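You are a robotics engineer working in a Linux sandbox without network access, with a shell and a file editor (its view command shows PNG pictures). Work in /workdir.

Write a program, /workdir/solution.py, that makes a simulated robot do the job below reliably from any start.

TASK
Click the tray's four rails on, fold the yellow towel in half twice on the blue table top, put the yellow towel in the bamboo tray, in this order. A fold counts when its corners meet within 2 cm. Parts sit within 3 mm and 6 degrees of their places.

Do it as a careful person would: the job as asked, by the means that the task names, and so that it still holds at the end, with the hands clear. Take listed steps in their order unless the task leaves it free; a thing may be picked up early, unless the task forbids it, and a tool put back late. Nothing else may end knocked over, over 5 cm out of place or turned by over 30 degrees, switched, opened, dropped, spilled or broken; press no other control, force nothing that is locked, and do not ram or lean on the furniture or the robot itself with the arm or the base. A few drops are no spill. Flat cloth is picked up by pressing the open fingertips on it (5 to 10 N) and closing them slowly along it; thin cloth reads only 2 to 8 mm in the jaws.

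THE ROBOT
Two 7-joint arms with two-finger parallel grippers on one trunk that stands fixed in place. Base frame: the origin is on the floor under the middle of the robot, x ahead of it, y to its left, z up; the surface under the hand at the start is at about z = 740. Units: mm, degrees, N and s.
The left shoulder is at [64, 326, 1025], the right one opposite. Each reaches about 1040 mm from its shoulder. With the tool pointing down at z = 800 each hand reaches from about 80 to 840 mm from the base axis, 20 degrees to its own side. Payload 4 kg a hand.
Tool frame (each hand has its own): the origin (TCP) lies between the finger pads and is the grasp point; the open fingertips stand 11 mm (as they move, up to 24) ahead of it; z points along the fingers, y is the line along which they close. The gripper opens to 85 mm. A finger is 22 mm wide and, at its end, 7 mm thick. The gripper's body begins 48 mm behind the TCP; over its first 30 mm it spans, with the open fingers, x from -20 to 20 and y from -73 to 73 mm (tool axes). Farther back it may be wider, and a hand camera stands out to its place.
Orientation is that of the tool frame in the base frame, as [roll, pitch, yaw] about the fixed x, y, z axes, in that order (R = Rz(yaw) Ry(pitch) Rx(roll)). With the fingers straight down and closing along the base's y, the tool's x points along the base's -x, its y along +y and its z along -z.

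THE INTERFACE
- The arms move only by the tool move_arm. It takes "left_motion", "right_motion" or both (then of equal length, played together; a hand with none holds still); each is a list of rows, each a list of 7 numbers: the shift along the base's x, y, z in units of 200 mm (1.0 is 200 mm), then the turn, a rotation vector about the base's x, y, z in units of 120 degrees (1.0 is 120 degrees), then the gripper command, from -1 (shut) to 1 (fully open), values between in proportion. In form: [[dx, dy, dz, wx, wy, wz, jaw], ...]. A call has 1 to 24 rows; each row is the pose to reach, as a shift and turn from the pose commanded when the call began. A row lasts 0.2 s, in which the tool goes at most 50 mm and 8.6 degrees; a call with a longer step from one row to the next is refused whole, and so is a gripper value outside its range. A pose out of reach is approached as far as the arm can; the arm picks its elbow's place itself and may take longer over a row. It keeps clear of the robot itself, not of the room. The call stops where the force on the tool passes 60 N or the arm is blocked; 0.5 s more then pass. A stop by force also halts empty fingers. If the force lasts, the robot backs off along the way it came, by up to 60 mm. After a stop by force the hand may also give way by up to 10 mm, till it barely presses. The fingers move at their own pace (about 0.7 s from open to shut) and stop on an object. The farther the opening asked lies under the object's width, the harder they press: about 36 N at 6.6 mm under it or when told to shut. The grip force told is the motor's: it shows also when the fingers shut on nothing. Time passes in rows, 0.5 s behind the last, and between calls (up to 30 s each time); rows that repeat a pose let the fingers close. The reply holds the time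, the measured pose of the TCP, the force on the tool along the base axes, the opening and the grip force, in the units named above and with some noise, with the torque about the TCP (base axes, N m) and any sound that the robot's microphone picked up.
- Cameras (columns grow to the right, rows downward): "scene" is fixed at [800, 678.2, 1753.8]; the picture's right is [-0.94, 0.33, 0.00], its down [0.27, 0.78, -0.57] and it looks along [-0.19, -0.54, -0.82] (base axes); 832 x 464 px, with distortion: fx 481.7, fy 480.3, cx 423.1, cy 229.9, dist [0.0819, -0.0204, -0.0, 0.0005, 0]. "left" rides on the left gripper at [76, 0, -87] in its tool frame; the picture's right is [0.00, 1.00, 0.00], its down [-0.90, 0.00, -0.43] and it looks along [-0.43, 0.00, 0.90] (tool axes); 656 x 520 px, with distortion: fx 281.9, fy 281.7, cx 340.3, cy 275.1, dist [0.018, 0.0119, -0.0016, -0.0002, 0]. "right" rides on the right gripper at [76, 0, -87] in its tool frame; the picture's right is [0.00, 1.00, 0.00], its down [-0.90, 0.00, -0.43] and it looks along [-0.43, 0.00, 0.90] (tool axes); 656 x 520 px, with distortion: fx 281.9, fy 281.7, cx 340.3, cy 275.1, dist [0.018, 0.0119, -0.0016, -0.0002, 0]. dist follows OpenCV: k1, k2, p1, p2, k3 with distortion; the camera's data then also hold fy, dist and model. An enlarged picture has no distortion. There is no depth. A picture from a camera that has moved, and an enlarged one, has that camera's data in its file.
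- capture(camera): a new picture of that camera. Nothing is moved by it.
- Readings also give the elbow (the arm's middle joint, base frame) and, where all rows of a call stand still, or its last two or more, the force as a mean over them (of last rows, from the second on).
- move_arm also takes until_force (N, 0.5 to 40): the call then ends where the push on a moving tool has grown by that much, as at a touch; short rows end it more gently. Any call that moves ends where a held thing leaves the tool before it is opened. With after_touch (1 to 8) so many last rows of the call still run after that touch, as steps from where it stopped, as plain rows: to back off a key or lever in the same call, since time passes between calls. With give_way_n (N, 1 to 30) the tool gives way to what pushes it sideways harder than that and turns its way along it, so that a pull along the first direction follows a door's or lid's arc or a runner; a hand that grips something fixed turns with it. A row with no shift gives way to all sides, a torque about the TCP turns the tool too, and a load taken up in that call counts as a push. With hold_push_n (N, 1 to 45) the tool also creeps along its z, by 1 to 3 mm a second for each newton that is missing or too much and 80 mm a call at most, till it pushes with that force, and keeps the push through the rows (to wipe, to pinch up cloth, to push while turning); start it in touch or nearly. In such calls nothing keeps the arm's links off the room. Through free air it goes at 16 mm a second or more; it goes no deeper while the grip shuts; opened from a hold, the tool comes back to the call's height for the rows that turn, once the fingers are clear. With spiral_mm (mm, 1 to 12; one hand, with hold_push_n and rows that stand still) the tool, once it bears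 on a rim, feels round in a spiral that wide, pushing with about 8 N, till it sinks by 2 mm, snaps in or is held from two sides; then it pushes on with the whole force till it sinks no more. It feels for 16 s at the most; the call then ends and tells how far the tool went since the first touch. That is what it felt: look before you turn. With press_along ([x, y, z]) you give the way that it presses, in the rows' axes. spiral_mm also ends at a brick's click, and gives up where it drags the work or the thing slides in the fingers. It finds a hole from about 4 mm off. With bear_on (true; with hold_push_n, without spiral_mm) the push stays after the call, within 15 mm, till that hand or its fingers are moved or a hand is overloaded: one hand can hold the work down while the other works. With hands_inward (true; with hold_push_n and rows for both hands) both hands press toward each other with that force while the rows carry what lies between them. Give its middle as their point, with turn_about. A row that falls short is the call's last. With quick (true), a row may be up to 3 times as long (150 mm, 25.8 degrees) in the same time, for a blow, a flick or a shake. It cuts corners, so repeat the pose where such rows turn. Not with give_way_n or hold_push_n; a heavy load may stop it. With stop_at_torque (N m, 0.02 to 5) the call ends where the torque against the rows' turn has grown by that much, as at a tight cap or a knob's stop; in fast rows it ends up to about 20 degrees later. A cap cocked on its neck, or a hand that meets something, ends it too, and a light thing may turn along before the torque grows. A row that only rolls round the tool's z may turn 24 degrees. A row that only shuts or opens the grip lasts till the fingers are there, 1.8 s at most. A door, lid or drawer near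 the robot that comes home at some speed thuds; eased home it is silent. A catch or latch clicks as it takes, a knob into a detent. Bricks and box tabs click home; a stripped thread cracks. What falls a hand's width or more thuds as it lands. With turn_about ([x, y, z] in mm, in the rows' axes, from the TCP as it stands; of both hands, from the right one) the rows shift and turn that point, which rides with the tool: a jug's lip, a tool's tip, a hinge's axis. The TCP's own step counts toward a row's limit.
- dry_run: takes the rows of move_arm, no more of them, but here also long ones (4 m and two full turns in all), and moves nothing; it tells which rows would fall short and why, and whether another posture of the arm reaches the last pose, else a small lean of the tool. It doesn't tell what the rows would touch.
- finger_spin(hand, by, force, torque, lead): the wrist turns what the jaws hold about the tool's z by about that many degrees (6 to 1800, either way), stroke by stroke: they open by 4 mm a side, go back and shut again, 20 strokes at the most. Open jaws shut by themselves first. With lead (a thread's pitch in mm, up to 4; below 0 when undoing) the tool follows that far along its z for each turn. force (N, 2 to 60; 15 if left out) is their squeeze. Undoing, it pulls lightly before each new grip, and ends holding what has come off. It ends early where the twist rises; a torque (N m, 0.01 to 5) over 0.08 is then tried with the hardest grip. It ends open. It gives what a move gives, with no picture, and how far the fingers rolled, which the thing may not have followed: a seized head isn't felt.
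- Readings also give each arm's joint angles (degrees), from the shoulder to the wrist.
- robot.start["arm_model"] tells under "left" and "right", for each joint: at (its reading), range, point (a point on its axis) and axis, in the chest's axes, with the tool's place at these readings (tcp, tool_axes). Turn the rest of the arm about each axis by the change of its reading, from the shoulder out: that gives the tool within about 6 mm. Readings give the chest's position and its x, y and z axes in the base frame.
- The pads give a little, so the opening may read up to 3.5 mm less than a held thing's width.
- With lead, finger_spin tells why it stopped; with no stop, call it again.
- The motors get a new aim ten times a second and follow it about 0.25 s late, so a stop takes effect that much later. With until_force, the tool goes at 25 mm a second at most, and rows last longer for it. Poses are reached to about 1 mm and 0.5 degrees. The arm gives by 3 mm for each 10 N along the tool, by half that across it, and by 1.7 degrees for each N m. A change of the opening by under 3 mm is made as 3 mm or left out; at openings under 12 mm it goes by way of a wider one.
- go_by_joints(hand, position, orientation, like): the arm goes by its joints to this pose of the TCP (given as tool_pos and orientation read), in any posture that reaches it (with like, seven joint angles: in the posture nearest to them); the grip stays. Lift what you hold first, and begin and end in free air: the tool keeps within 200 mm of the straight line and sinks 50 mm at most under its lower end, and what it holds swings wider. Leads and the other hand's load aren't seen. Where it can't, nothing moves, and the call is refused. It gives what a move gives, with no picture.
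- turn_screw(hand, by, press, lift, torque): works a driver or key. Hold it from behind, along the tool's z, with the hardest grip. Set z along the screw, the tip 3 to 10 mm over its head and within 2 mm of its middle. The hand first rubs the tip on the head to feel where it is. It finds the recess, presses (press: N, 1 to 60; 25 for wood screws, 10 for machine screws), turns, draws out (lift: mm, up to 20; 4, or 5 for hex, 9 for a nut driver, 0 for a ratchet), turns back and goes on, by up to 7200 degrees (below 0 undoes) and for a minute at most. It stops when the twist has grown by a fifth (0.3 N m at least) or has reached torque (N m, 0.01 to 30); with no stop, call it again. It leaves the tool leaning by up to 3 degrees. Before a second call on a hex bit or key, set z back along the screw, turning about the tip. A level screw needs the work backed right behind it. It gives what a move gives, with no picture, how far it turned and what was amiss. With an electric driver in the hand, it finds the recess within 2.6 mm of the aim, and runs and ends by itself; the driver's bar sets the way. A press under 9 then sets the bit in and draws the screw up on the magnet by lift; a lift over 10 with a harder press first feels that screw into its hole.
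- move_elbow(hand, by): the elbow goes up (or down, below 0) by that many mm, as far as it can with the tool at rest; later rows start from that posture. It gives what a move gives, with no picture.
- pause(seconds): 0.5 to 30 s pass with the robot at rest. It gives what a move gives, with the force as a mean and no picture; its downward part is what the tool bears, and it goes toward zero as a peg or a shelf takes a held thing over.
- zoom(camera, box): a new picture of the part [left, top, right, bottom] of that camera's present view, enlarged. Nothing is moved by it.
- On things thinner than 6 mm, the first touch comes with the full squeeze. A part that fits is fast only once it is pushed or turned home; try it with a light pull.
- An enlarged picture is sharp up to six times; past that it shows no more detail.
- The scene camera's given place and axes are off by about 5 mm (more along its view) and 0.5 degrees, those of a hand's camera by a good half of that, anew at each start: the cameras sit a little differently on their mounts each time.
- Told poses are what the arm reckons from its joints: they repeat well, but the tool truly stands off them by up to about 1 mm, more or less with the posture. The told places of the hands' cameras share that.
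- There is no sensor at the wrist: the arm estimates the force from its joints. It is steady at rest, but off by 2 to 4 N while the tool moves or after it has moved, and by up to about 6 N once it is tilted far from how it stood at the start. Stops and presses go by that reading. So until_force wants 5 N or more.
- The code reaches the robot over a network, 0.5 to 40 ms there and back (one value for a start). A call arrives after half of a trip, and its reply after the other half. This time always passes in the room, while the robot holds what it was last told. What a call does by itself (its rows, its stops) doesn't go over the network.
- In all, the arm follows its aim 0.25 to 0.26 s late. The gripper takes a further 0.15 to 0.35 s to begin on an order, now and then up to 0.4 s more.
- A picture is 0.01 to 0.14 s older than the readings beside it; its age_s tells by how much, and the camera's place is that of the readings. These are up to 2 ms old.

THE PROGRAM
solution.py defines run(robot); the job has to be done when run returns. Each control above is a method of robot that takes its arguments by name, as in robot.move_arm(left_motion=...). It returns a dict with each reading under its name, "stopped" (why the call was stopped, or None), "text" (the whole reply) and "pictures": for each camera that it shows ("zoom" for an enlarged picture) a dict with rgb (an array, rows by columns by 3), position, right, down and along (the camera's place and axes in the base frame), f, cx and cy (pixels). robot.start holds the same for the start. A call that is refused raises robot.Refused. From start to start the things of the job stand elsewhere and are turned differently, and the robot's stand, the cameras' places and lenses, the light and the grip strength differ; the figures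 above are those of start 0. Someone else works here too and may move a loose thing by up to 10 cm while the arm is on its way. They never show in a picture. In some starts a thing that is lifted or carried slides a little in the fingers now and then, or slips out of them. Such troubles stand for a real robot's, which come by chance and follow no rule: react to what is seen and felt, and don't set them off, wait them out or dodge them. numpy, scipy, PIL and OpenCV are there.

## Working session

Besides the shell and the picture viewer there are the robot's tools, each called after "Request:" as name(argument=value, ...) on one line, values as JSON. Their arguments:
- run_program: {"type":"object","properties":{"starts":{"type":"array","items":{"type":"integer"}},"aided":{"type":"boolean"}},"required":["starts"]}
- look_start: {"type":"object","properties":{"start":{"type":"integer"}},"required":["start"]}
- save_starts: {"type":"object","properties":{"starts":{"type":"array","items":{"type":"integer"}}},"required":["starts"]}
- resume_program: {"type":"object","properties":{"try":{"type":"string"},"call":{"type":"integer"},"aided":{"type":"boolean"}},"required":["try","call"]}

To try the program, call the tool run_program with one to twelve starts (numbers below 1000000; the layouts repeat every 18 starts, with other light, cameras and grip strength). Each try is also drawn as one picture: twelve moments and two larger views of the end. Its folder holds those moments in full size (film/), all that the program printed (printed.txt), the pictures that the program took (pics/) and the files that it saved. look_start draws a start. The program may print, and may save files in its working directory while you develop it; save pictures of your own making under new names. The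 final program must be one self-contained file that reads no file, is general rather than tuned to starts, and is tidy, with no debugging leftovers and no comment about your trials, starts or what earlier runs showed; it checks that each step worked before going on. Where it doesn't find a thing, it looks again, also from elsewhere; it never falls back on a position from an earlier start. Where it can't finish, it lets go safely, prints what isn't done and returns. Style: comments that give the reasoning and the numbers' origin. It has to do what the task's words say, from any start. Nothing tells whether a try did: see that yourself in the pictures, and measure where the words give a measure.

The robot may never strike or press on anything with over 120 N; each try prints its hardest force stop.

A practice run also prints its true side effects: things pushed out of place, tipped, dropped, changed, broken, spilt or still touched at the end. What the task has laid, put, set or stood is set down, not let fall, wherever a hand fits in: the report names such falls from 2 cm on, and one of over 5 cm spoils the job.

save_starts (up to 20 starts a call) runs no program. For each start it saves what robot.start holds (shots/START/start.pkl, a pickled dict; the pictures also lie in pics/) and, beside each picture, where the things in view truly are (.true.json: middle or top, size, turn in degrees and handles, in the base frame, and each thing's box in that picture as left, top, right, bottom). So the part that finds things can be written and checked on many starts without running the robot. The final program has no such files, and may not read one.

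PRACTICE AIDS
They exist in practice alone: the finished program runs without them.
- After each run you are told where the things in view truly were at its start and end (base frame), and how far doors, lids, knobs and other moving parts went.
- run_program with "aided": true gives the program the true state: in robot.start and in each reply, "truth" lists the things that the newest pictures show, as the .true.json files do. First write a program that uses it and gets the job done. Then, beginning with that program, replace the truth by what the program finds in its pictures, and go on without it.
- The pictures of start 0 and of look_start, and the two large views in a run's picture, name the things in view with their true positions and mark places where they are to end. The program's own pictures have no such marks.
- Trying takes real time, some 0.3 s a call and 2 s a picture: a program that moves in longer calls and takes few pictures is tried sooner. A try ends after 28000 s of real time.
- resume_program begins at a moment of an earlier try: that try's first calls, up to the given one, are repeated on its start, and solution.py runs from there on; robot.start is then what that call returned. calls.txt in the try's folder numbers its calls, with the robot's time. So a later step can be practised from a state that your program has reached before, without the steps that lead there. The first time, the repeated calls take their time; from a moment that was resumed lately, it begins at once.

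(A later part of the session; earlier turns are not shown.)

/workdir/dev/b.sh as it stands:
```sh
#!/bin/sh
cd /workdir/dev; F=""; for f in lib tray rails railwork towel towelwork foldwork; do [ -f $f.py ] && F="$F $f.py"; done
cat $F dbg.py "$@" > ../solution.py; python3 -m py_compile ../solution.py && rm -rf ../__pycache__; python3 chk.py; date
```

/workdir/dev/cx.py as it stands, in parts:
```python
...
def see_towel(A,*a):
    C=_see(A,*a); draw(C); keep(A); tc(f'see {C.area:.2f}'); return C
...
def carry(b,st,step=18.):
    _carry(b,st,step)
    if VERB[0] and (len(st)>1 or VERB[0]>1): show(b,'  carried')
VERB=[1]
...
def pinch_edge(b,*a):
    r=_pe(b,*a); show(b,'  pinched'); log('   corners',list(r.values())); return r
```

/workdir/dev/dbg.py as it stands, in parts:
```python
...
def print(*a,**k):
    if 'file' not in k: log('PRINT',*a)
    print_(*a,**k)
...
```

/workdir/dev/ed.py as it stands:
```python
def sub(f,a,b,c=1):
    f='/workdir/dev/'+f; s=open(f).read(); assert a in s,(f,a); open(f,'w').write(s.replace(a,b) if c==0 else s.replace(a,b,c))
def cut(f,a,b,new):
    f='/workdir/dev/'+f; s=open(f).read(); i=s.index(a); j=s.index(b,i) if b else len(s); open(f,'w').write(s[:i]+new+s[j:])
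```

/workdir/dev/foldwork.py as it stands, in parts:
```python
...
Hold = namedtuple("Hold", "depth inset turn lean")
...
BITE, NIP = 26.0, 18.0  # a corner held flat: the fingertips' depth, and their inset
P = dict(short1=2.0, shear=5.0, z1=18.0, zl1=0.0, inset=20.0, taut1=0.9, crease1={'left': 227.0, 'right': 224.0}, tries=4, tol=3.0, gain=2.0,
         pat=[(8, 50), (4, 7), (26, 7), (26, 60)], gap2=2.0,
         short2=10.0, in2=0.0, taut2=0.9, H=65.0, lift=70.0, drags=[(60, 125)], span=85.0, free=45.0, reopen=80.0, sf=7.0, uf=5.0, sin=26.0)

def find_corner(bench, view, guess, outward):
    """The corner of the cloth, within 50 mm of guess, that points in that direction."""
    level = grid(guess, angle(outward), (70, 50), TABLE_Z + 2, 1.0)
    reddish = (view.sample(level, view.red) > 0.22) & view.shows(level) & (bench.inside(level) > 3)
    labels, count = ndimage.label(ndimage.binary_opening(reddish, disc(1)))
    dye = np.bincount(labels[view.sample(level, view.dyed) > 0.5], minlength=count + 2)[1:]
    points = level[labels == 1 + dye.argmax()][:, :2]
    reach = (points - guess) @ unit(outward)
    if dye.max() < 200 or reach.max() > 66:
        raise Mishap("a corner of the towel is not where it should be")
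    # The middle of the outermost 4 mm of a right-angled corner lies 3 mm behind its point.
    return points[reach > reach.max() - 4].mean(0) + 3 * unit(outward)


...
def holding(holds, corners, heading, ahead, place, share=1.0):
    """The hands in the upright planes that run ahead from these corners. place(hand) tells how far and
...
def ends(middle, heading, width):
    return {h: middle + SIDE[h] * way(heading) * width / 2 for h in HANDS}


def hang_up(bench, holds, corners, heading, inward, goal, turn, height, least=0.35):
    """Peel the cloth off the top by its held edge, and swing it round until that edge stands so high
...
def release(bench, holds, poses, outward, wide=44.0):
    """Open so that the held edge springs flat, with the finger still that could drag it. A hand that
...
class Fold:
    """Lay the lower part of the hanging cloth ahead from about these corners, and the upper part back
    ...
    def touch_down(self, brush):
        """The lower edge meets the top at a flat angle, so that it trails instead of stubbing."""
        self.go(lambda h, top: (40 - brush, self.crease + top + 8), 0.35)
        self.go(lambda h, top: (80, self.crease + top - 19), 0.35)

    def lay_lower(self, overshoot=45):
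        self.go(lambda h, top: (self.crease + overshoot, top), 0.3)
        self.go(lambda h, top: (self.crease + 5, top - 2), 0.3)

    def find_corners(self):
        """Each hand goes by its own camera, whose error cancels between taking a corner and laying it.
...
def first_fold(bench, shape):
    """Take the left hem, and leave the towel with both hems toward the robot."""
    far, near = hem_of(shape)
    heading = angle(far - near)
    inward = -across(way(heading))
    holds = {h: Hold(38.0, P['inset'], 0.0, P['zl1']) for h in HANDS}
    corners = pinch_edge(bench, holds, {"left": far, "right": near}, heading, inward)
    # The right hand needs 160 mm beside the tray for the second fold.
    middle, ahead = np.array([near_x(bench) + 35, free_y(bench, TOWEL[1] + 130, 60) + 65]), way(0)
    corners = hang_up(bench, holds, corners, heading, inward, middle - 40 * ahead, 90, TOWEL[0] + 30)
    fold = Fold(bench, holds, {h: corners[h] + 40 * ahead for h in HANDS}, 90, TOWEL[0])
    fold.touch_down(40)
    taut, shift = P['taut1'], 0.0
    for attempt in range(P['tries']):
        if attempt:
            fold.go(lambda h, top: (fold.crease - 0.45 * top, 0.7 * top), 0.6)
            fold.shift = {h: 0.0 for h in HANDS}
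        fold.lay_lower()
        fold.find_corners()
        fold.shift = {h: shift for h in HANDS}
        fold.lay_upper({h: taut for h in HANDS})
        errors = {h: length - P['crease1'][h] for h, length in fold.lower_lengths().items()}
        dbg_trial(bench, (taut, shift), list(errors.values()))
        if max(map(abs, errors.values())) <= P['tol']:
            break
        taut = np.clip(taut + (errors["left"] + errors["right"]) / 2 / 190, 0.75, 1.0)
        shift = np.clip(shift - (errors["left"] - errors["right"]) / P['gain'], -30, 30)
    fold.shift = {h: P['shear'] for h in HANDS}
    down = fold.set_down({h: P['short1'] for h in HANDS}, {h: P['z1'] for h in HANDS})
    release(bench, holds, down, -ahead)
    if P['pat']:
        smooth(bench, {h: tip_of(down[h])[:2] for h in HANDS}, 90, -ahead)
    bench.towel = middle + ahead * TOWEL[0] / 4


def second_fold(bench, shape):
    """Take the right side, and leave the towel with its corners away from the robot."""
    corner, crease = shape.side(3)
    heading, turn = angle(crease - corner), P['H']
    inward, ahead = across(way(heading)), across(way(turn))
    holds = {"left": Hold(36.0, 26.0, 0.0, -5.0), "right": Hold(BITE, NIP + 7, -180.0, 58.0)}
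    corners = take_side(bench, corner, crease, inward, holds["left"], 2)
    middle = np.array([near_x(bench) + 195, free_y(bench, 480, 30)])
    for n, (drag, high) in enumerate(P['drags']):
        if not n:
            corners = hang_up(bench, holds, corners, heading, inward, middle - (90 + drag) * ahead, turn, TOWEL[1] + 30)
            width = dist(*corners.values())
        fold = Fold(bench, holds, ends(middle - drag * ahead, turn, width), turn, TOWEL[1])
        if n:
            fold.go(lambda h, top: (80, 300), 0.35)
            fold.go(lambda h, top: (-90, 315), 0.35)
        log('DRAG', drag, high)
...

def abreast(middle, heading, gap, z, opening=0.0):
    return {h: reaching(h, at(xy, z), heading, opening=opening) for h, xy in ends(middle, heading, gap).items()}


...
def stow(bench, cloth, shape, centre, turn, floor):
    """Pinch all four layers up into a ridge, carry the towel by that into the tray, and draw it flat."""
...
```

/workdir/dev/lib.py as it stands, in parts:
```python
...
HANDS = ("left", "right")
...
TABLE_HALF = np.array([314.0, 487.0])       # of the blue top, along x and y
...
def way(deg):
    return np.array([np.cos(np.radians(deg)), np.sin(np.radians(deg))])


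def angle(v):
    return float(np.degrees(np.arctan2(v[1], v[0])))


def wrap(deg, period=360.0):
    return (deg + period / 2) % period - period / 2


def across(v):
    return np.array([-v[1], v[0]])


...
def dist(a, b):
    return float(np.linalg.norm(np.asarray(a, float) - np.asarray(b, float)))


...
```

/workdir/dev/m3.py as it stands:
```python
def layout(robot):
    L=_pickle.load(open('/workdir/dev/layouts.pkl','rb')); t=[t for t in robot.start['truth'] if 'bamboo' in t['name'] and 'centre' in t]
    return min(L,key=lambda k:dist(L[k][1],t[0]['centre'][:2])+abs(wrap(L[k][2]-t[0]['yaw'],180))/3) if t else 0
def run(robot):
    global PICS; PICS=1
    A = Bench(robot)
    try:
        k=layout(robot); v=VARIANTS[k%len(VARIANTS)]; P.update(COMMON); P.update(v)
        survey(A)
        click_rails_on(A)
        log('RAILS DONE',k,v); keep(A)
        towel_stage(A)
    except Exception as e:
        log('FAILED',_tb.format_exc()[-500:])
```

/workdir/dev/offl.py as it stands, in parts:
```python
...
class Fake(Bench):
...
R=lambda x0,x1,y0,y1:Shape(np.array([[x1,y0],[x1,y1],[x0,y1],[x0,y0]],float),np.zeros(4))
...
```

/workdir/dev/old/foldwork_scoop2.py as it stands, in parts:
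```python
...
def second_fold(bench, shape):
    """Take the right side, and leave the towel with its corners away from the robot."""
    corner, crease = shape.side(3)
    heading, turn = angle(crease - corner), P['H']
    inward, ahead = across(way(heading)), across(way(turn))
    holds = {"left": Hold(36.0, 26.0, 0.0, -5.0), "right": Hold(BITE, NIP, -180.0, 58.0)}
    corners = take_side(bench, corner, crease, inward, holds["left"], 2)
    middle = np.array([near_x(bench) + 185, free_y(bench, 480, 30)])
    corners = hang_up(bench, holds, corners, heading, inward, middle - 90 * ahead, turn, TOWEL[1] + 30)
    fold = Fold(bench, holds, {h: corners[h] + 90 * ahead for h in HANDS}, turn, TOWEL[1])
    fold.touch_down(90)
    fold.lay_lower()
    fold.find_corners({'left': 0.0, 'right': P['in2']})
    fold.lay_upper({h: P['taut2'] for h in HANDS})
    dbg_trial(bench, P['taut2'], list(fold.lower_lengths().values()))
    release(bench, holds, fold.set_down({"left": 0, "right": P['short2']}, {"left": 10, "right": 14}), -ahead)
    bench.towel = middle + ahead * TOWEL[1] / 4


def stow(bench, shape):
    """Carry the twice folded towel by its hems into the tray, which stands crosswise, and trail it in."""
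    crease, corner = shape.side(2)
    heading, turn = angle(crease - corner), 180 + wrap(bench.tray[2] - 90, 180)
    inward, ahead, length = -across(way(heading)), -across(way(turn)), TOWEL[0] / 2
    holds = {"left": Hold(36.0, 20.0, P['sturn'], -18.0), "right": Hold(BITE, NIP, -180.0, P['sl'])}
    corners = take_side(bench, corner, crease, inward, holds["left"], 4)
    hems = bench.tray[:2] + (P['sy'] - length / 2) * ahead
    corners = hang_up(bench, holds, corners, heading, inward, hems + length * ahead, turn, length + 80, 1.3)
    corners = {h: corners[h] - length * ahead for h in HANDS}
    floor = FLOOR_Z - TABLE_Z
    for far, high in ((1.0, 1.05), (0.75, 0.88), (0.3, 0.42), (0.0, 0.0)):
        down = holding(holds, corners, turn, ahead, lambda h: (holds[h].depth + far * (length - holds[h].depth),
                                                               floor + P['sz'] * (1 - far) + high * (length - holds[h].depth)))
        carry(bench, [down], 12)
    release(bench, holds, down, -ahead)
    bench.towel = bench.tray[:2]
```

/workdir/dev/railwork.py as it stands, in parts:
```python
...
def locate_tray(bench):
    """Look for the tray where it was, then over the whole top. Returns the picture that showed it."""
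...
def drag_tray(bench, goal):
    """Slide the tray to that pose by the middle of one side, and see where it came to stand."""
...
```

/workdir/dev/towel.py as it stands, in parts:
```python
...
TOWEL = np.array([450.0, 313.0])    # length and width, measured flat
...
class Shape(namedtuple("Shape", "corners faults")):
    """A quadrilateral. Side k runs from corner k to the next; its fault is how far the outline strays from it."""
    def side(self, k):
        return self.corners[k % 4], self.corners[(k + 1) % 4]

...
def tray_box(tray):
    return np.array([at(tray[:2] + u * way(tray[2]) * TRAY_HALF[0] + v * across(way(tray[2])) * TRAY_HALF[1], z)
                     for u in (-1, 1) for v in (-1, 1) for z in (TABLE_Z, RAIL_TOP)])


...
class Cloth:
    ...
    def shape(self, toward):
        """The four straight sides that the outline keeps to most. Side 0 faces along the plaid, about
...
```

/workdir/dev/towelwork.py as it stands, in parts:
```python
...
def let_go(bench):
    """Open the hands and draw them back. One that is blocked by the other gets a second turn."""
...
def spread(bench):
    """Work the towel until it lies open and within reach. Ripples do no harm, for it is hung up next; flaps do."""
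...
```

```bash
cd /workdir/dev; cat > /tmp/e.py <<'EOF'
exec(open('/workdir/dev/ed.py').read())
cut('foldwork.py','P = dict(','\n\n\ndef find_corner',"""P = dict(short1=2.0, shear=8.0, z1=18.0, zl1=0.0, inset=20.0, taut1=0.9, crease1={'left': 227.0, 'right': 226.0}, tries=4, tol=3.0, gain=2.0,
         pat=None, gap2=2.0, short2=10.0, in2=2.0, taut2=0.9, H=65.0, lift=70.0, sl=-12.0, sz=20.0, sy=-47.0, slean=5.0, sopen=34.0)""")
sub('foldwork.py',"holds = {h: Hold(38.0, P['inset'], 0.0, P['zl1']) for h in HANDS}","holds = {h: Hold(38.0, P['inset'], 0.0, 0.0) for h in HANDS}")
sub('foldwork.py',"""    fold.shift = {h: P['shear'] for h in HANDS}
""","""    fold.shift = {h: P['shear'] for h in HANDS}
    fold.holds = {h: holds[h]._replace(lean=P['zl1']) for h in HANDS}
""")
cut('foldwork.py',"    for n, (drag, high) in","    fold.find_corners()\n    fold.shift = {'right","""    corners = hang_up(bench, holds, corners, heading, inward, middle - 90 * ahead, turn, TOWEL[1] + 30)
    fold = Fold(bench, holds, {h: corners[h] + 90 * ahead for h in HANDS}, turn, TOWEL[1])
    fold.touch_down(90)
    fold.lay_lower()
""")
cut('foldwork.py','def abreast(',None,'''def stow(bench, shape):
    """Carry the twice folded towel by its crease, where the layers can't shift, and draw it in over the
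    tray's far rail. Let down on its end it would buckle; this way it trails and comes to lie flat."""
    left, right = shape.side(1)
    heading, turn = angle(left - right), 90 + wrap(bench.tray[2] - 90, 180)
    inward, ahead = -across(way(heading)), -across(way(turn))
    holds = {h: Hold(38.0, 26.0, 0.0, P['sl']) for h in HANDS}
    corners = pinch_edge(bench, holds, {"left": left, "right": right}, heading, inward, P['slean'])
    corners = hang_up(bench, holds, corners, heading, inward, shape.corners.mean(0), turn, 265)
    corners = ends(bench.tray[:2], turn, dist(*corners.values()))
    # 140 mm hang from the fingers, which go round the rail's top (106 ahead, 52 high) at about 85 mm.
    for far, high, share in ((155, 225, 0), (150, 165, 0), (106, 140, 0), (60, 123, 0.2), (30, 92, 0.4), (10, 55, 0.7),
                             (-5, 28, 1), (P['sy'], P['sz'], 1)):
        down = holding(holds, corners, turn, ahead, lambda h: (far, high), share)
        carry(bench, [down], 15)
    release(bench, holds, down, -ahead, P['sopen'])
    bench.towel = bench.tray[:2]
''')
EOF
python3 /tmp/e.py
cat > x5.py <<'EOF'
def park(A):
    drag_tray(A,np.array([max(A.table[0]-TABLE_HALF[0]+130,450),-290,A.tray[2]+wrap(90-A.tray[2],180)]))
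def st1(A,S):
    first_fold(A,S)
def st2(A):
    C=see_towel(A,360); S=C.shape(0); log('FOLD1',S.lengths,S.faults,S.skew)
    second_fold(A,S)
def st3(A):
    C=see_towel(A,300); S=C.shape(P['H']); log('FOLD2',S.lengths,S.faults,S.skew,S.corners)
    locate_tray(A); park(A)
    C=see_towel(A,300)
    VERB[0]=2; stow(A,C.shape(P['H'])); VERB[0]=1
    C=see_towel(A,300); S=C.shape(0); log('STOWED',S.lengths,S.faults,S.corners.mean(0),A.tray)
def towel_stage(A):
    if tray_box(A.tray)[:,1].max()>-225:
        drag_tray(A,np.array([min(A.tray[0],600),-345,A.tray[2]-wrap(A.tray[2],180)]))
    while 1:
        C,S=spread(A); log('SPREAD',S.lengths,S.faults,S.skew)
        try: st1(A,S); st2(A); st3(A); return
        except Mishap as e:
            log('MISHAP',_tb.format_exc()[-430:].replace('\n',' '))
            if A.reply['time_s']>P.get('until',0): raise
            let_go(A)
EOF
cat > var.py <<'EOF'
COMMON=dict(until=500)
VARIANTS=[dict(z1=35.,short1=9.),dict(z1=28.,short1=6.,zl1=-30.),dict(z1=48.,short1=15.,zl1=-15.),dict(z1=12.,short1=2.,zl1=-45.)]
EOF
cat > /tmp/o.py <<'EOF'
__name__='x'; exec(open('/workdir/dev/offl.py').read())
def log(*a): pass
P.update(z1=12.,zl1=-45.,tries=1)
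B=Fake((721,-65),(537,-345,0)); print('F1'); first_fold(B,R(432,745,-195,255)); m=B.towel
B.tray=np.array([537.,-290,90]); m=np.array([555,63.])
print('ST'); S=R(-112,112,-78,78); S=Shape(m+S.corners@np.array([way(P['H']),way(P['H']+90)]),S.faults); stow(B,S)
EOF
python3 /tmp/o.py; ./b.sh cx.py x5.py var.py m3.py
```

```text
F1
 725  239  71 h   0 l  0  -2 sp675 b 72 r   5| 452  239  71 h   0 l  0  -2 sp708 b 83 r -56 gap 83
 725  239   1 h   0 l  0  -2 sp666 b 64 r   5| 452  239   1 h   0 l  0  -2 sp699 b 75 r -56 gap 117
 725  199  53 h   0 l  0   0 sp680 b 72 r  10| 452  199  53 h   0 l  0   0 sp661 b 68 r -53 gap 94
 661  206 176 h  27 l  0   0 sp649 b 77 r  38| 418   82 176 h  27 l  0   0 sp586 b 68 r -22 gap 175
 571  226 309 h  54 l  0   0 sp629 b 88 r  65| 411    5 309 h  54 l  0   0 sp599 b 84 r  10 gap 247
 483  246 442 h  76 l  0   0 sp650 b106 r  87| 419  -18 442 h  76 l  1   1 sp671 b106 r  35 gap 276
 427  261 442 h  90 l  0   0 sp614 b103 r 100| 427  -11 442 h  90 l  3   2 sp670 b104 r  49 gap 278
 467  261 414 h  90 l  0   0 sp617 b 99 r  99| 467  -11 414 h  90 l  1   1 sp680 b105 r  52 gap 275
 547  261 387 h  90 l  0   0 sp653 b 99 r  97| 547  -11 387 h  90 l  3   2 sp703 b104 r  56 gap 277
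 734  261 184 h  90 l  1   0 sp701 b 87 r  95| 734  -11 184 h  90 l 10   5 sp707 b 78 r  64 gap 285
 694  261 182 h  90 l  0   0 sp674 b 82 r  95| 694  -11 182 h  90 l  5   2 sp707 b 84 r  63 gap 279
 587  261 130 h  90 l  0   0 sp556 b 60 r  97| 587  -11 130 h  90 l  0   0 sp636 b 71 r  58 gap 273
 554  261  55 h  90 l  0   0 sp505 b 45 r  97| 554  -11  55 h  90 l  0   0 sp592 b 57 r  57 gap 273
 507  269  12 h  90 l-45   0 sp682 b106 r  94| 506   -3  12 h  90 l-36   5 sp705 b102 r  66 gap 285
 488  269  25 h  90 l-45   0 sp663 b103 r  94| 487   -3  22 h  90 l-36   5 sp687 b 98 r  67 gap 285
 488  269  55 h  90 l-45   0 sp663 b105 r  94| 487   -3  52 h  90 l-36   5 sp688 b100 r  66 gap 285
 488  269 105 h  90 l-41   0 sp650 b104 r  94| 487   -3 102 h  90 l-36   5 sp692 b105 r  65 gap 286
ST
 534  167  70 h  65 l  4  -2 sp482 b 39 r  82| 462   11  70 h  65 l  4  -2 sp523 b 47 r  17 gap 171
 534  167   0 h  65 l  4  -2 sp470 b 29 r  82| 462   11   0 h  65 l  4  -2 sp512 b 38 r  15 gap 171
 562  154  27 h  65 l -9   4 sp593 b 64 r  85| 489   -1  27 h  65 l -9   4 sp571 b 57 r  39 gap 172
 577  146  90 h  72 l -8   2 sp610 b 71 r  91| 525  -17  90 h  72 l -8   2 sp604 b 68 r  45 gap 172
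 577  143 158 h  80 l -6   1 sp619 b 77 r  98| 548  -25 158 h  80 l -6   1 sp634 b 78 r  51 gap 172
 567  145 227 h  86 l -5   0 sp627 b 84 r 104| 556  -25 227 h  86 l -5   0 sp661 b 88 r  56 gap 171
 555  149 227 h  90 l -4   0 sp610 b 80 r 108| 555  -23 227 h  90 l -4   0 sp658 b 87 r  59 gap 172
 692 -204 225 h  90 l 21 -18 sp705 b 62 r 130| 692 -376 225 h  90 l  0   0 sp686 b 89 r  94 gap 214
 687 -204 165 h  90 l 18 -15 sp706 b 62 r 130| 687 -376 165 h  90 l  0   0 sp660 b 78 r  94 gap 208
 643 -204 140 h  90 l 13 -12 sp703 b 66 r 132| 643 -376 140 h  90 l  0   0 sp611 b 68 r  94 gap 199
 597 -204 123 h  90 l  6  -8 sp711 b 76 r 133| 597 -376 123 h  90 l -2   0 sp575 b 64 r  95 gap 191
 567 -204  92 h  90 l  2  -7 sp705 b 75 r 134| 567 -376  92 h  90 l -4   0 sp551 b 60 r  95 gap 188
 547 -204  55 h  90 l -3  -5 sp711 b 79 r 133| 547 -376  55 h  90 l -8   0 sp543 b 58 r  94 gap 185
 532 -204  28 h  90 l -5  -7 sp700 b 74 r 131| 532 -376  28 h  90 l-12   0 sp544 b 58 r  94 gap 188
 490 -204  20 h  90 l -9  -3 sp705 b 80 r 134| 490 -376  20 h  90 l-12   0 sp501 b 52 r  94 gap 178
 472 -204  20 h  90 l -9  -3 sp693 b 77 r 135| 472 -376  21 h  90 l-12   0 sp485 b 50 r  94 gap 178
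 472 -204  50 h  90 l -9  -3 sp697 b 80 r 135| 472 -376  51 h  90 l-12   0 sp489 b 54 r  94 gap 178
 472 -204 100 h  90 l -9  -3 sp705 b 87 r 137| 472 -376 101 h  90 l-12   0 sp501 b 61 r  95 gap 178
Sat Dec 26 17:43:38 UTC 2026
```

Request:
run_program(starts=[96,97,98,99,100,101,103,104,106,107,108,110], aided=true)

```text
start 96: the program ran to its end; ended at 817 s after 640 calls; force stops 0; side effects: none; picture: runs/071_start96/film.png
truly, at the start (base frame, mm): bamboo tray middle [626.0, -293.0, 758.0], turned -28.0 degrees; long tray rail middle [453.0, 408.0, 753.0], turned -92.0 degrees; long tray rail middle [520.0, 298.0, 753.0], turned -101.0 degrees; short tray rail middle [525.0, 214.0, 747.0], turned 7.0 degrees; short tray rail middle [437.0, 31.0, 747.0], turned -98.0 degrees; yellow towel middle [569.0, 9.0, 760.0], its own corners [[508.0, 109.0, 741.0], [505.0, -34.0, 741.0], [683.0, -53.0, 741.0], [629.0, 137.0, 741.0]], 22% lying open; blue table top top [621.0, -15.0, 740.0], turned 90.0 degrees; bamboo tray top [626.0, -293.0, 748.0], turned 152.0 degrees; cutlery divider middle [461.0, 560.0, 795.0], turned -90.0 degrees; cutlery divider middle [425.0, 560.0, 795.0], turned -90.0 degrees; cutlery holder middle [558.0, 560.0, 784.0], turned -90.0 degrees; divider packing middle [443.0, 560.0, 752.0], turned -90.0 degrees
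truly, at the end (base frame, mm): bamboo tray middle [461.0, -290.0, 758.0], turned -4.0 degrees; long tray rail middle [355.0, -283.0, 779.0], turned 176.0 degrees; long tray rail middle [566.0, -297.0, 779.0], turned -4.0 degrees; short tray rail middle [451.0, -433.0, 779.0], turned -4.0 degrees; short tray rail middle [470.0, -147.0, 779.0], turned -4.0 degrees; yellow towel middle [451.0, -285.0, 753.0], its own corners [[508.0, -406.0, 749.0], [527.0, -393.0, 755.0], [531.0, -394.0, 749.0], [529.0, -382.0, 749.0]], 25% lying open; blue table top top [621.0, -15.0, 740.0], turned 90.0 degrees; bamboo tray top [461.0, -290.0, 748.0], turned 176.0 degrees; cutlery divider middle [425.0, 560.0, 795.0], turned -90.0 degrees; cutlery divider middle [461.0, 560.0, 795.0], turned -90.0 degrees; drain bung middle [363.0, 560.0, 751.0], turned -90.0 degrees; divider packing middle [443.0, 560.0, 752.0], turned -90.0 degrees
Trying again, because stopped in row 14 (left hand): the arm was blocked (arm near the other arm)

start 97: the program ran to its end; ended at 604 s after 454 calls; force stops 0; side effects: none; picture: runs/071_start97/film.png
truly, at the start (base frame, mm): bamboo tray middle [660.0, -311.0, 758.0], turned 83.0 degrees; long tray rail middle [577.0, 399.0, 747.0], turned 109.0 degrees; long tray rail middle [623.0, 313.0, 753.0], turned -92.0 degrees; short tray rail middle [718.0, 141.0, 747.0], turned -23.0 degrees; short tray rail middle [431.0, 84.0, 747.0], turned -107.0 degrees; yellow towel middle [619.0, -41.0, 760.0], its own corners [[558.0, 59.0, 741.0], [555.0, -84.0, 741.0], [733.0, -103.0, 741.0], [679.0, 87.0, 741.0]], 22% lying open; blue table top top [670.0, -65.0, 740.0], turned 90.0 degrees; bamboo tray top [660.0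, -311.0, 748.0], turned -97.0 degrees; cutlery divider middle [511.0, 510.0, 795.0], turned -90.0 degrees; cutlery divider middle [475.0, 510.0, 795.0], turned -90.0 degrees; cutlery holder middle [608.0, 510.0, 784.0], turned -90.0 degrees; divider packing middle [493.0, 510.0, 752.0], turned -90.0 degrees; drain bung middle [413.0, 510.0, 751.0], turned -90.0 degrees
truly, at the end (base frame, mm): bamboo tray middle [499.0, -290.0, 758.0], turned 178.0 degrees; long tray rail middle [393.0, -285.0, 779.0], turned 178.0 degrees; long tray rail middle [605.0, -294.0, 779.0], turned -2.0 degrees; short tray rail middle [493.0, -432.0, 779.0], turned 178.0 degrees; short tray rail middle [504.0, -147.0, 779.0], turned 178.0 degrees; yellow towel middle [492.0, -286.0, 753.0], its own corners [[565.0, -388.0, 754.0], [563.0, -403.0, 750.0], [575.0, -385.0, 750.0], [567.0, -390.0, 749.0]], 26% lying open; blue table top top [670.0, -65.0, 740.0], turned 90.0 degrees; bamboo tray top [499.0, -290.0, 748.0], turned -2.0 degrees; cutlery divider middle [475.0, 510.0, 795.0], turned -90.0 degrees; cutlery divider middle [511.0, 510.0, 795.0], turned -90.0 degrees; drain bung middle [413.0, 510.0, 751.0], turned -90.0 degrees; divider packing middle [493.0, 510.0, 752.0], turned -90.0 degrees; glass prong middle [497.0, 595.0, 801.0], turned -90.0 degrees; glass prong middle [541.0, 595.0, 801.0], turned -90.0 degrees; cutlery holder middle [608.0, 510.0, 784.0], turned -90.0 degrees; glass prong middle [585.0, 595.0, 801.0], turned -90.0 degrees
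Trying again, because the jaws missed the rail

start 98: the program ran to its end; ended at 603 s after 465 calls; force stops 0; side effects: none; picture: runs/071_start98/film.png
truly, at the start (base frame, mm): bamboo tray middle [572.0, -396.0, 758.0], turned -126.0 degrees; long tray rail middle [524.0, 323.0, 753.0], turned -92.0 degrees; long tray rail middle [477.0, 240.0, 753.0], turned -66.0 degrees; short tray rail middle [619.0, 119.0, 747.0], turned 33.0 degrees; short tray rail middle [432.0, 79.0, 747.0], turned -118.0 degrees; yellow towel middle [569.0, -91.0, 760.0], its own corners [[508.0, 9.0, 741.0], [505.0, -134.0, 741.0], [683.0, -153.0, 741.0], [629.0, 37.0, 741.0]], 22% lying open; blue table top top [620.0, -115.0, 740.0], turned 90.0 degrees; bamboo tray top [572.0, -396.0, 748.0], turned 54.0 degrees
truly, at the end (base frame, mm): bamboo tray middle [454.0, -291.0, 758.0], turned -179.0 degrees; long tray rail middle [348.0, -293.0, 779.0], turned -179.0 degrees; long tray rail middle [560.0, -289.0, 779.0], turned -179.0 degrees; short tray rail middle [451.0, -148.0, 779.0], turned 1.0 degrees; short tray rail middle [457.0, -434.0, 779.0], turned 1.0 degrees; yellow towel middle [449.0, -286.0, 753.0], its own corners [[494.0, -407.0, 765.0], [525.0, -394.0, 756.0], [540.0, -383.0, 751.0], [531.0, -384.0, 749.0]], 26% lying open; blue table top top [620.0, -115.0, 740.0], turned 90.0 degrees; bamboo tray top [454.0, -291.0, 748.0], turned 1.0 degrees; cutlery divider middle [425.0, 460.0, 795.0], turned -90.0 degrees; cutlery divider middle [461.0, 460.0, 795.0], turned -90.0 degrees; drain bung middle [363.0, 460.0, 751.0], turned -90.0 degrees; divider packing middle [443.0, 460.0, 752.0], turned -90.0 degrees; cutlery holder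 middle [558.0, 460.0, 784.0], turned -90.0 degrees
Trying again, because the right hand missed the rail
Trying again, because stopped in row 5 (left hand): the held thing left the tool
Trying again, because the jaws missed the rail

start 99: the program ran to its end; ended at 707 s after 536 calls; force stops 0; side effects: none; picture: runs/071_start99/film.png
truly, at the start (base frame, mm): bamboo tray middle [503.0, -351.0, 758.0], turned 10.0 degrees; long tray rail middle [504.0, 406.0, 747.0], turned 133.0 degrees; long tray rail middle [407.0, 265.0, 753.0], turned -82.0 degrees; short tray rail middle [533.0, 175.0, 747.0], turned -145.0 degrees; short tray rail middle [322.0, 39.0, 747.0], turned 93.0 degrees; yellow towel middle [519.0, -41.0, 760.0], its own corners [[458.0, 59.0, 741.0], [455.0, -84.0, 741.0], [633.0, -103.0, 741.0], [579.0, 87.0, 741.0]], 22% lying open; blue table top top [571.0, -65.0, 740.0], turned 90.0 degrees; bamboo tray top [503.0, -351.0, 748.0], turned -170.0 degrees; cutlery divider middle [411.0, 510.0, 795.0], turned -90.0 degrees; cutlery holder middle [508.0, 510.0, 784.0], turned -90.0 degrees; cutlery divider middle [375.0, 510.0, 795.0], turned -90.0 degrees; divider packing middle [393.0, 510.0, 752.0], turned -90.0 degrees; drain bung middle [313.0, 510.0, 751.0], turned -90.0 degrees; glass prong middle [485.0, 595.0, 801.0], turned -90.0 degrees; glass prong middle [529.0, 595.0, 801.0], turned -90.0 degrees; glass prong middle [441.0, 595.0, 801.0], turned -90.0 degrees
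truly, at the end (base frame, mm): bamboo tray middle [450.0, -289.0, 758.0], turned 1.0 degrees; long tray rail middle [556.0, -286.0, 779.0], turned 1.0 degrees; long tray rail middle [344.0, -291.0, 779.0], turned -179.0 degrees; short tray rail middle [447.0, -146.0, 779.0], turned 1.0 degrees; short tray rail middle [454.0, -432.0, 779.0], turned 1.0 degrees; yellow towel middle [443.0, -285.0, 753.0], its own corners [[510.0, -396.0, 755.0], [523.0, -393.0, 755.0], [524.0, -392.0, 749.0], [524.0, -385.0, 749.0]], 25% lying open; blue table top top [571.0, -65.0, 740.0], turned 90.0 degrees; bamboo tray top [450.0, -289.0, 748.0], turned -179.0 degrees; cutlery divider middle [411.0, 510.0, 795.0], turned -90.0 degrees; cutlery divider middle [375.0, 510.0, 795.0], turned -90.0 degrees; cutlery holder middle [508.0, 510.0, 784.0], turned -90.0 degrees; divider packing middle [393.0, 510.0, 752.0], turned -90.0 degrees; glass prong middle [397.0, 595.0, 801.0], turned -90.0 degrees; glass prong middle [441.0, 595.0, 801.0], turned -90.0 degrees; drain bung middle [313.0, 510.0, 751.0], turned -90.0 degrees; glass prong middle [485.0, 595.0, 801.0], turned -90.0 degrees

start 100: the program ran to its end; ended at 507 s after 389 calls; force stops 0; side effects: none; picture: runs/071_start100/film.png
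truly, at the start (base frame, mm): bamboo tray middle [428.0, -419.0, 758.0], turned 112.0 degrees; long tray rail middle [351.0, 402.0, 747.0], turned 72.0 degrees; long tray rail middle [606.0, 278.0, 747.0], turned -16.0 degrees; short tray rail middle [321.0, 299.0, 753.0], turned 19.0 degrees; short tray rail middle [368.0, 159.0, 747.0], turned -171.0 degrees; yellow towel middle [517.0, 4.0, 760.0], its own corners [[454.0, 113.0, 741.0], [449.0, -36.0, 741.0], [605.0, -86.0, 741.0], [612.0, 114.0, 741.0]], 23% lying open; blue table top top [521.0, -15.0, 740.0], turned 90.0 degrees; bamboo tray top [428.0, -419.0, 748.0], turned -68.0 degrees; cutlery holder middle [458.0, 560.0, 784.0], turned -90.0 degrees; cutlery divider middle [361.0, 560.0, 795.0], turned -90.0 degrees; cutlery divider middle [325.0, 560.0, 795.0], turned -90.0 degrees; divider packing middle [343.0, 560.0, 752.0], turned -90.0 degrees
truly, at the end (base frame, mm): bamboo tray middle [450.0, -296.0, 758.0], turned 178.0 degrees; long tray rail middle [344.0, -292.0, 779.0], turned 178.0 degrees; long tray rail middle [556.0, -300.0, 779.0], turned 178.0 degrees; short tray rail middle [445.0, -439.0, 779.0], turned -2.0 degrees; short tray rail middle [455.0, -153.0, 779.0], turned -2.0 degrees; yellow towel middle [443.0, -293.0, 753.0], its own corners [[504.0, -409.0, 750.0], [519.0, -398.0, 755.0], [520.0, -403.0, 750.0], [521.0, -394.0, 749.0]], 25% lying open; blue table top top [521.0, -15.0, 740.0], turned 90.0 degrees; bamboo tray top [450.0, -296.0, 748.0], turned -2.0 degrees; cutlery divider middle [361.0, 560.0, 795.0], turned -90.0 degrees; cutlery divider middle [325.0, 560.0, 795.0], turned -90.0 degrees; cutlery holder middle [458.0, 560.0, 784.0], turned -90.0 degrees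; divider packing middle [343.0, 560.0, 752.0], turned -90.0 degrees; glass prong middle [391.0, 645.0, 801.0], turned -90.0 degrees; glass prong middle [435.0, 645.0, 801.0], turned -90.0 degrees; glass prong middle [347.0, 645.0, 801.0], turned -90.0 degrees; glass prong middle [479.0, 645.0, 801.0], turned -90.0 degrees
Trying again, because stopped in row 7 (left hand): the held thing left the tool

start 101: the program ran to its end; ended at 482 s after 358 calls; force stops 0; side effects: none; picture: runs/071_start101/film.png
truly, at the start (base frame, mm): bamboo tray middle [520.0, -415.0, 758.0], turned -2.0 degrees; long tray rail middle [541.0, 249.0, 747.0], turned -80.0 degrees; long tray rail middle [360.0, 151.0, 747.0], turned 20.0 degrees; short tray rail middle [346.0, -116.0, 747.0], turned 114.0 degrees; short tray rail middle [521.0, 133.0, 747.0], turned -135.0 degrees; yellow towel middle [561.0, -128.0, 758.0], its own corners [[501.0, -35.0, 741.0], [494.0, -181.0, 744.0], [658.0, -221.0, 742.0], [645.0, -12.0, 746.0]], 22% lying open; blue table top top [571.0, -165.0, 740.0], turned 90.0 degrees; bamboo tray top [520.0, -415.0, 748.0], turned 178.0 degrees; cutlery divider middle [411.0, 410.0, 795.0], turned -90.0 degrees; cutlery divider middle [375.0, 410.0, 795.0], turned -90.0 degrees; cutlery holder middle [508.0, 410.0, 784.0], turned -90.0 degrees; divider packing middle [393.0, 410.0, 752.0], turned -90.0 degrees
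truly, at the end (base frame, mm): bamboo tray middle [450.0, -296.0, 758.0], turned -1.0 degrees; long tray rail middle [344.0, -293.0, 779.0], turned -1.0 degrees; long tray rail middle [556.0, -299.0, 779.0], turned -1.0 degrees; short tray rail middle [447.0, -439.0, 779.0], turned -1.0 degrees; short tray rail middle [454.0, -153.0, 779.0], turned -1.0 degrees; yellow towel middle [440.0, -290.0, 752.0], its own corners [[502.0, -408.0, 758.0], [518.0, -394.0, 754.0], [519.0, -396.0, 751.0], [519.0, -395.0, 749.0]], 26% lying open; blue table top top [571.0, -165.0, 740.0], turned 90.0 degrees; bamboo tray top [450.0, -296.0, 748.0], turned 179.0 degrees; cutlery divider middle [411.0, 410.0, 795.0], turned -90.0 degrees; cutlery divider middle [375.0, 410.0, 795.0], turned -90.0 degrees; glass prong middle [397.0, 495.0, 801.0], turned -90.0 degrees; glass prong middle [441.0, 495.0, 801.0], turned -90.0 degrees; glass prong middle [485.0, 495.0, 801.0], turned -90.0 degrees; cutlery holder middle [508.0, 410.0, 784.0], turned -90.0 degrees; divider packing middle [393.0, 410.0, 752.0], turned -90.0 degrees; glass prong middle [529.0, 495.0, 801.0], turned -90.0 degrees
Trying again, because the jaws missed the rail

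start 103: the program ran to its end; ended at 727 s after 551 calls; force stops 0; side effects: none; picture: runs/071_start103/film.png
truly, at the start (base frame, mm): bamboo tray middle [532.0, -330.0, 758.0], turned -119.0 degrees; long tray rail middle [451.0, 317.0, 753.0], turned -79.0 degrees; long tray rail middle [489.0, 421.0, 747.0], turned -76.0 degrees; short tray rail middle [467.0, 174.0, 747.0], turned -77.0 degrees; short tray rail middle [358.0, 92.0, 747.0], turned -113.0 degrees; yellow towel middle [519.0, -41.0, 760.0], its own corners [[458.0, 59.0, 741.0], [455.0, -84.0, 741.0], [633.0, -103.0, 741.0], [579.0, 87.0, 741.0]], 22% lying open; blue table top top [571.0, -65.0, 740.0], turned 90.0 degrees; bamboo tray top [532.0, -330.0, 748.0], turned 61.0 degrees
truly, at the end (base frame, mm): bamboo tray middle [530.0, -351.0, 758.0], turned -92.0 degrees; long tray rail middle [535.0, -245.0, 779.0], turned -92.0 degrees; long tray rail middle [526.0, -457.0, 779.0], turned 88.0 degrees; short tray rail middle [388.0, -345.0, 779.0], turned 88.0 degrees; short tray rail middle [673.0, -357.0, 779.0], turned 88.0 degrees; yellow towel middle [557.0, 12.0, 742.0], its own corners [[414.0, 245.0, 741.0], [407.0, -201.0, 741.0], [706.0, -169.0, 741.0], [730.0, 221.0, 741.0]], 93% lying open; blue table top top [571.0, -65.0, 740.0], turned 90.0 degrees; bamboo tray top [530.0, -351.0, 748.0], turned 88.0 degrees

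start 104: the program ran to its end; ended at 706 s after 509 calls; force stops 0; side effects: none; picture: runs/071_start104/film.png
truly, at the start (base frame, mm): bamboo tray middle [529.0, -338.0, 758.0], turned 18.0 degrees; long tray rail middle [498.0, 481.0, 747.0], turned -86.0 degrees; long tray rail middle [644.0, 414.0, 747.0], turned -94.0 degrees; short tray rail middle [606.0, 290.0, 747.0], turned 129.0 degrees; short tray rail middle [439.0, 240.0, 747.0], turned -58.0 degrees; yellow towel middle [669.0, 74.0, 759.0], its own corners [[587.0, 170.0, 741.0], [620.0, 22.0, 741.0], [789.0, 18.0, 745.0], [742.0, 176.0, 761.0]], 22% lying open; blue table top top [670.0, 35.0, 740.0], turned 90.0 degrees; bamboo tray top [529.0, -338.0, 748.0], turned -162.0 degrees; cutlery divider middle [511.0, 610.0, 795.0], turned -90.0 degrees; cutlery divider middle [475.0, 610.0, 795.0], turned -90.0 degrees
truly, at the end (base frame, mm): bamboo tray middle [483.0, -287.0, 758.0], turned 2.0 degrees; long tray rail middle [377.0, -291.0, 779.0], turned 2.0 degrees; long tray rail middle [589.0, -284.0, 779.0], turned 2.0 degrees; short tray rail middle [478.0, -144.0, 779.0], turned 2.0 degrees; short tray rail middle [488.0, -430.0, 779.0], turned 2.0 degrees; yellow towel middle [474.0, -284.0, 754.0], its own corners [[539.0, -391.0, 753.0], [551.0, -385.0, 752.0], [555.0, -402.0, 749.0], [553.0, -383.0, 749.0]], 26% lying open; blue table top top [670.0, 35.0, 740.0], turned 90.0 degrees; bamboo tray top [483.0, -287.0, 748.0], turned -178.0 degrees; cutlery divider middle [475.0, 610.0, 795.0], turned -90.0 degrees; cutlery divider middle [511.0, 610.0, 795.0], turned -90.0 degrees; drain bung middle [413.0, 610.0, 751.0], turned -90.0 degrees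; divider packing middle [493.0, 610.0, 752.0], turned -90.0 degrees; cutlery holder middle [608.0, 610.0, 784.0], turned -90.0 degrees
Trying again, because the jaws missed the rail
Trying again, because stopped in row 11 (right hand): the arm was blocked (hand on the other arm)

start 106: the program ran to its end; ended at 579 s after 432 calls; force stops 0; side effects: none; picture: runs/071_start106/film.png
truly, at the start (base frame, mm): bamboo tray middle [559.0, -289.0, 758.0], turned -170.0 degrees; long tray rail middle [569.0, 462.0, 747.0], turned 51.0 degrees; long tray rail middle [594.0, 332.0, 747.0], turned -82.0 degrees; short tray rail middle [625.0, 254.0, 747.0], turned -175.0 degrees; short tray rail middle [521.0, 112.0, 747.0], turned -116.0 degrees; yellow towel middle [729.0, -12.0, 759.0], its own corners [[663.0, 98.0, 741.0], [650.0, -60.0, 741.0], [835.0, -84.0, 744.0], [811.0, 103.0, 741.0]], 25% lying open; blue table top top [721.0, -15.0, 740.0], turned 90.0 degrees; bamboo tray top [559.0, -289.0, 748.0], turned 10.0 degrees; cutlery divider middle [561.0, 560.0, 795.0], turned -90.0 degrees; cutlery divider middle [525.0, 560.0, 795.0], turned -90.0 degrees; divider packing middle [543.0, 560.0, 752.0], turned -90.0 degrees; cutlery holder middle [658.0, 560.0, 784.0], turned -90.0 degrees; drain bung middle [463.0, 560.0, 751.0], turned -90.0 degrees; glass prong middle [547.0, 645.0, 801.0], turned -90.0 degrees; glass prong middle [591.0, 645.0, 801.0], turned -90.0 degrees; glass prong middle [635.0, 645.0, 801.0], turned -90.0 degrees
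truly, at the end (base frame, mm): bamboo tray middle [536.0, -290.0, 758.0], turned -179.0 degrees; long tray rail middle [430.0, -291.0, 779.0], turned 1.0 degrees; long tray rail middle [642.0, -289.0, 779.0], turned 1.0 degrees; short tray rail middle [534.0, -147.0, 779.0], turned 1.0 degrees; short tray rail middle [537.0, -433.0, 779.0], turned 1.0 degrees; yellow towel middle [524.0, -282.0, 753.0], its own corners [[597.0, -389.0, 753.0], [609.0, -382.0, 754.0], [609.0, -382.0, 750.0], [610.0, -376.0, 749.0]], 24% lying open; blue table top top [721.0, -15.0, 740.0], turned 90.0 degrees; bamboo tray top [536.0, -290.0, 748.0], turned 1.0 degrees; cutlery divider middle [525.0, 560.0, 795.0], turned -90.0 degrees; drain bung middle [463.0, 560.0, 751.0], turned -90.0 degrees; cutlery divider middle [561.0, 560.0, 795.0], turned -90.0 degrees; divider packing middle [543.0, 560.0, 752.0], turned -90.0 degrees; glass prong middle [547.0, 645.0, 801.0], turned -90.0 degrees; glass prong middle [591.0, 645.0, 801.0], turned -90.0 degrees; cutlery holder middle [658.0, 560.0, 784.0], turned -90.0 degrees; glass prong middle [635.0, 645.0, 801.0], turned -90.0 degrees
Trying again, because stopped in row 13 (left hand): the held thing left the tool

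start 107: the program ran to its end; ended at 761 s after 535 calls; force stops 0; side effects: none; picture: runs/071_start107/film.png
truly, at the start (base frame, mm): bamboo tray middle [598.0, -316.0, 758.0], turned 92.0 degrees; long tray rail middle [381.0, 124.0, 747.0], turned 102.0 degrees; long tray rail middle [365.0, 356.0, 747.0], turned -120.0 degrees; short tray rail middle [432.0, 240.0, 753.0], turned -1.0 degrees; short tray rail middle [639.0, 174.0, 747.0], turned -108.0 degrees; yellow towel middle [519.0, -41.0, 760.0], its own corners [[458.0, 59.0, 741.0], [455.0, -84.0, 741.0], [633.0, -103.0, 741.0], [579.0, 87.0, 741.0]], 22% lying open; blue table top top [571.0, -65.0, 740.0], turned 90.0 degrees; bamboo tray top [598.0, -316.0, 748.0], turned -88.0 degrees; cutlery divider middle [411.0, 510.0, 795.0], turned -90.0 degrees; cutlery holder middle [508.0, 510.0, 784.0], turned -90.0 degrees; cutlery divider middle [375.0, 510.0, 795.0], turned -90.0 degrees; divider packing middle [393.0, 510.0, 752.0], turned -90.0 degrees; drain bung middle [313.0, 510.0, 751.0], turned -90.0 degrees; glass prong middle [485.0, 595.0, 801.0], turned -90.0 degrees; glass prong middle [529.0, 595.0, 801.0], turned -90.0 degrees; glass prong middle [441.0, 595.0, 801.0], turned -90.0 degrees
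truly, at the end (base frame, mm): bamboo tray middle [459.0, -289.0, 758.0], turned 177.0 degrees; long tray rail middle [565.0, -295.0, 779.0], turned 177.0 degrees; long tray rail middle [353.0, -284.0, 779.0], turned 177.0 degrees; short tray rail middle [451.0, -432.0, 779.0], turned -3.0 degrees; short tray rail middle [467.0, -147.0, 779.0], turned -3.0 degrees; yellow towel middle [451.0, -287.0, 753.0], its own corners [[497.0, -416.0, 752.0], [527.0, -396.0, 753.0], [542.0, -381.0, 752.0], [545.0, -371.0, 751.0]], 27% lying open; blue table top top [571.0, -65.0, 740.0], turned 90.0 degrees; bamboo tray top [459.0, -289.0, 748.0], turned -3.0 degrees; cutlery divider middle [411.0, 510.0, 795.0], turned -90.0 degrees; cutlery divider middle [375.0, 510.0, 795.0], turned -90.0 degrees; cutlery holder middle [508.0, 510.0, 784.0], turned -90.0 degrees; drain bung middle [313.0, 510.0, 751.0], turned -90.0 degrees
Trying again, because the rail did not click home

start 108: the program ran to its end; ended at 738 s after 541 calls; force stops 0; side effects: none; picture: runs/071_start108/film.png
truly, at the start (base frame, mm): bamboo tray middle [610.0, -247.0, 758.0], turned 133.0 degrees; long tray rail middle [459.0, 405.0, 747.0], turned 127.0 degrees; long tray rail middle [460.0, 184.0, 747.0], turned -9.0 degrees; short tray rail middle [704.0, 421.0, 747.0], turned 152.0 degrees; short tray rail middle [584.0, 247.0, 747.0], turned -49.0 degrees; yellow towel middle [619.0, 59.0, 760.0], its own corners [[558.0, 159.0, 741.0], [555.0, 16.0, 741.0], [733.0, -3.0, 741.0], [679.0, 187.0, 741.0]], 22% lying open; bamboo tray top [610.0, -247.0, 748.0], turned -47.0 degrees; cutlery divider middle [475.0, 610.0, 795.0], turned -90.0 degrees; cutlery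 divider middle [511.0, 610.0, 795.0], turned -90.0 degrees
truly, at the end (base frame, mm): bamboo tray middle [485.0, -290.0, 758.0], turned 179.0 degrees; long tray rail middle [379.0, -288.0, 779.0], turned 179.0 degrees; long tray rail middle [591.0, -291.0, 779.0], turned 179.0 degrees; short tray rail middle [483.0, -433.0, 779.0], turned -1.0 degrees; short tray rail middle [487.0, -147.0, 779.0], turned -1.0 degrees; yellow towel middle [477.0, -290.0, 752.0], its own corners [[533.0, -408.0, 757.0], [551.0, -399.0, 754.0], [553.0, -404.0, 749.0], [553.0, -393.0, 749.0]], 26% lying open; blue table top top [670.0, 35.0, 740.0], turned 90.0 degrees; bamboo tray top [485.0, -290.0, 748.0], turned -1.0 degrees; cutlery divider middle [475.0, 610.0, 795.0], turned -90.0 degrees; cutlery divider middle [511.0, 610.0, 795.0], turned -90.0 degrees; drain bung middle [413.0, 610.0, 751.0], turned -90.0 degrees; divider packing middle [493.0, 610.0, 752.0], turned -90.0 degrees; glass prong middle [497.0, 695.0, 801.0], turned -90.0 degrees; cutlery holder middle [608.0, 610.0, 784.0], turned -90.0 degrees; glass prong middle [541.0, 695.0, 801.0], turned -90.0 degrees; glass prong middle [585.0, 695.0, 801.0], turned -90.0 degrees
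Trying again, because the right hand missed the rail

start 110: the program ran to its end; ended at 532 s after 415 calls; force stops 0; side effects: none; picture: runs/071_start110/film.png
truly, at the start (base frame, mm): bamboo tray middle [658.0, -403.0, 758.0], turned -31.0 degrees; long tray rail middle [519.0, 318.0, 747.0], turned 91.0 degrees; long tray rail middle [629.0, 225.0, 753.0], turned -116.0 degrees; short tray rail middle [720.0, 97.0, 747.0], turned -152.0 degrees; short tray rail middle [451.0, -65.0, 747.0], turned -96.0 degrees; yellow towel middle [657.0, -98.0, 760.0], its own corners [[625.0, 14.0, 741.0], [577.0, -127.0, 749.0], [754.0, -172.0, 742.0], [769.0, -8.0, 751.0]], 21% lying open; bamboo tray top [658.0, -403.0, 748.0], turned 149.0 degrees; cutlery divider middle [511.0, 460.0, 795.0], turned -90.0 degrees; cutlery divider middle [475.0, 460.0, 795.0], turned -90.0 degrees; cutlery holder middle [608.0, 460.0, 784.0], turned -90.0 degrees; divider packing middle [493.0, 460.0, 752.0], turned -90.0 degrees; drain bung middle [413.0, 460.0, 751.0], turned -90.0 degrees; glass prong middle [497.0, 545.0, 801.0], turned -90.0 degrees; glass prong middle [541.0, 545.0, 801.0], turned -90.0 degrees; glass prong middle [585.0, 545.0, 801.0], turned -90.0 degrees; glass prong middle [629.0, 545.0, 801.0], turned -90.0 degrees
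truly, at the end (base frame, mm): bamboo tray middle [494.0, -291.0, 758.0], turned -3.0 degrees; long tray rail middle [599.0, -296.0, 779.0], turned 177.0 degrees; long tray rail middle [388.0, -285.0, 779.0], turned -3.0 degrees; short tray rail middle [486.0, -433.0, 779.0], turned -3.0 degrees; short tray rail middle [501.0, -148.0, 779.0], turned -3.0 degrees; yellow towel middle [488.0, -293.0, 752.0], its own corners [[543.0, -408.0, 750.0], [562.0, -402.0, 754.0], [564.0, -402.0, 751.0], [557.0, -406.0, 749.0]], 26% lying open; blue table top top [671.0, -115.0, 740.0], turned 90.0 degrees; bamboo tray top [494.0, -291.0, 748.0], turned 177.0 degrees; cutlery divider middle [475.0, 460.0, 795.0], turned -90.0 degrees; cutlery divider middle [511.0, 460.0, 795.0], turned -90.0 degrees; drain bung middle [413.0, 460.0, 751.0], turned -90.0 degrees; glass prong middle [497.0, 545.0, 801.0], turned -90.0 degrees; divider packing middle [493.0, 460.0, 752.0], turned -90.0 degrees; glass prong middle [541.0, 545.0, 801.0], turned -90.0 degrees; glass prong middle [585.0, 545.0, 801.0], turned -90.0 degrees; cutlery holder middle [608.0, 460.0, 784.0], turned -90.0 degrees
```

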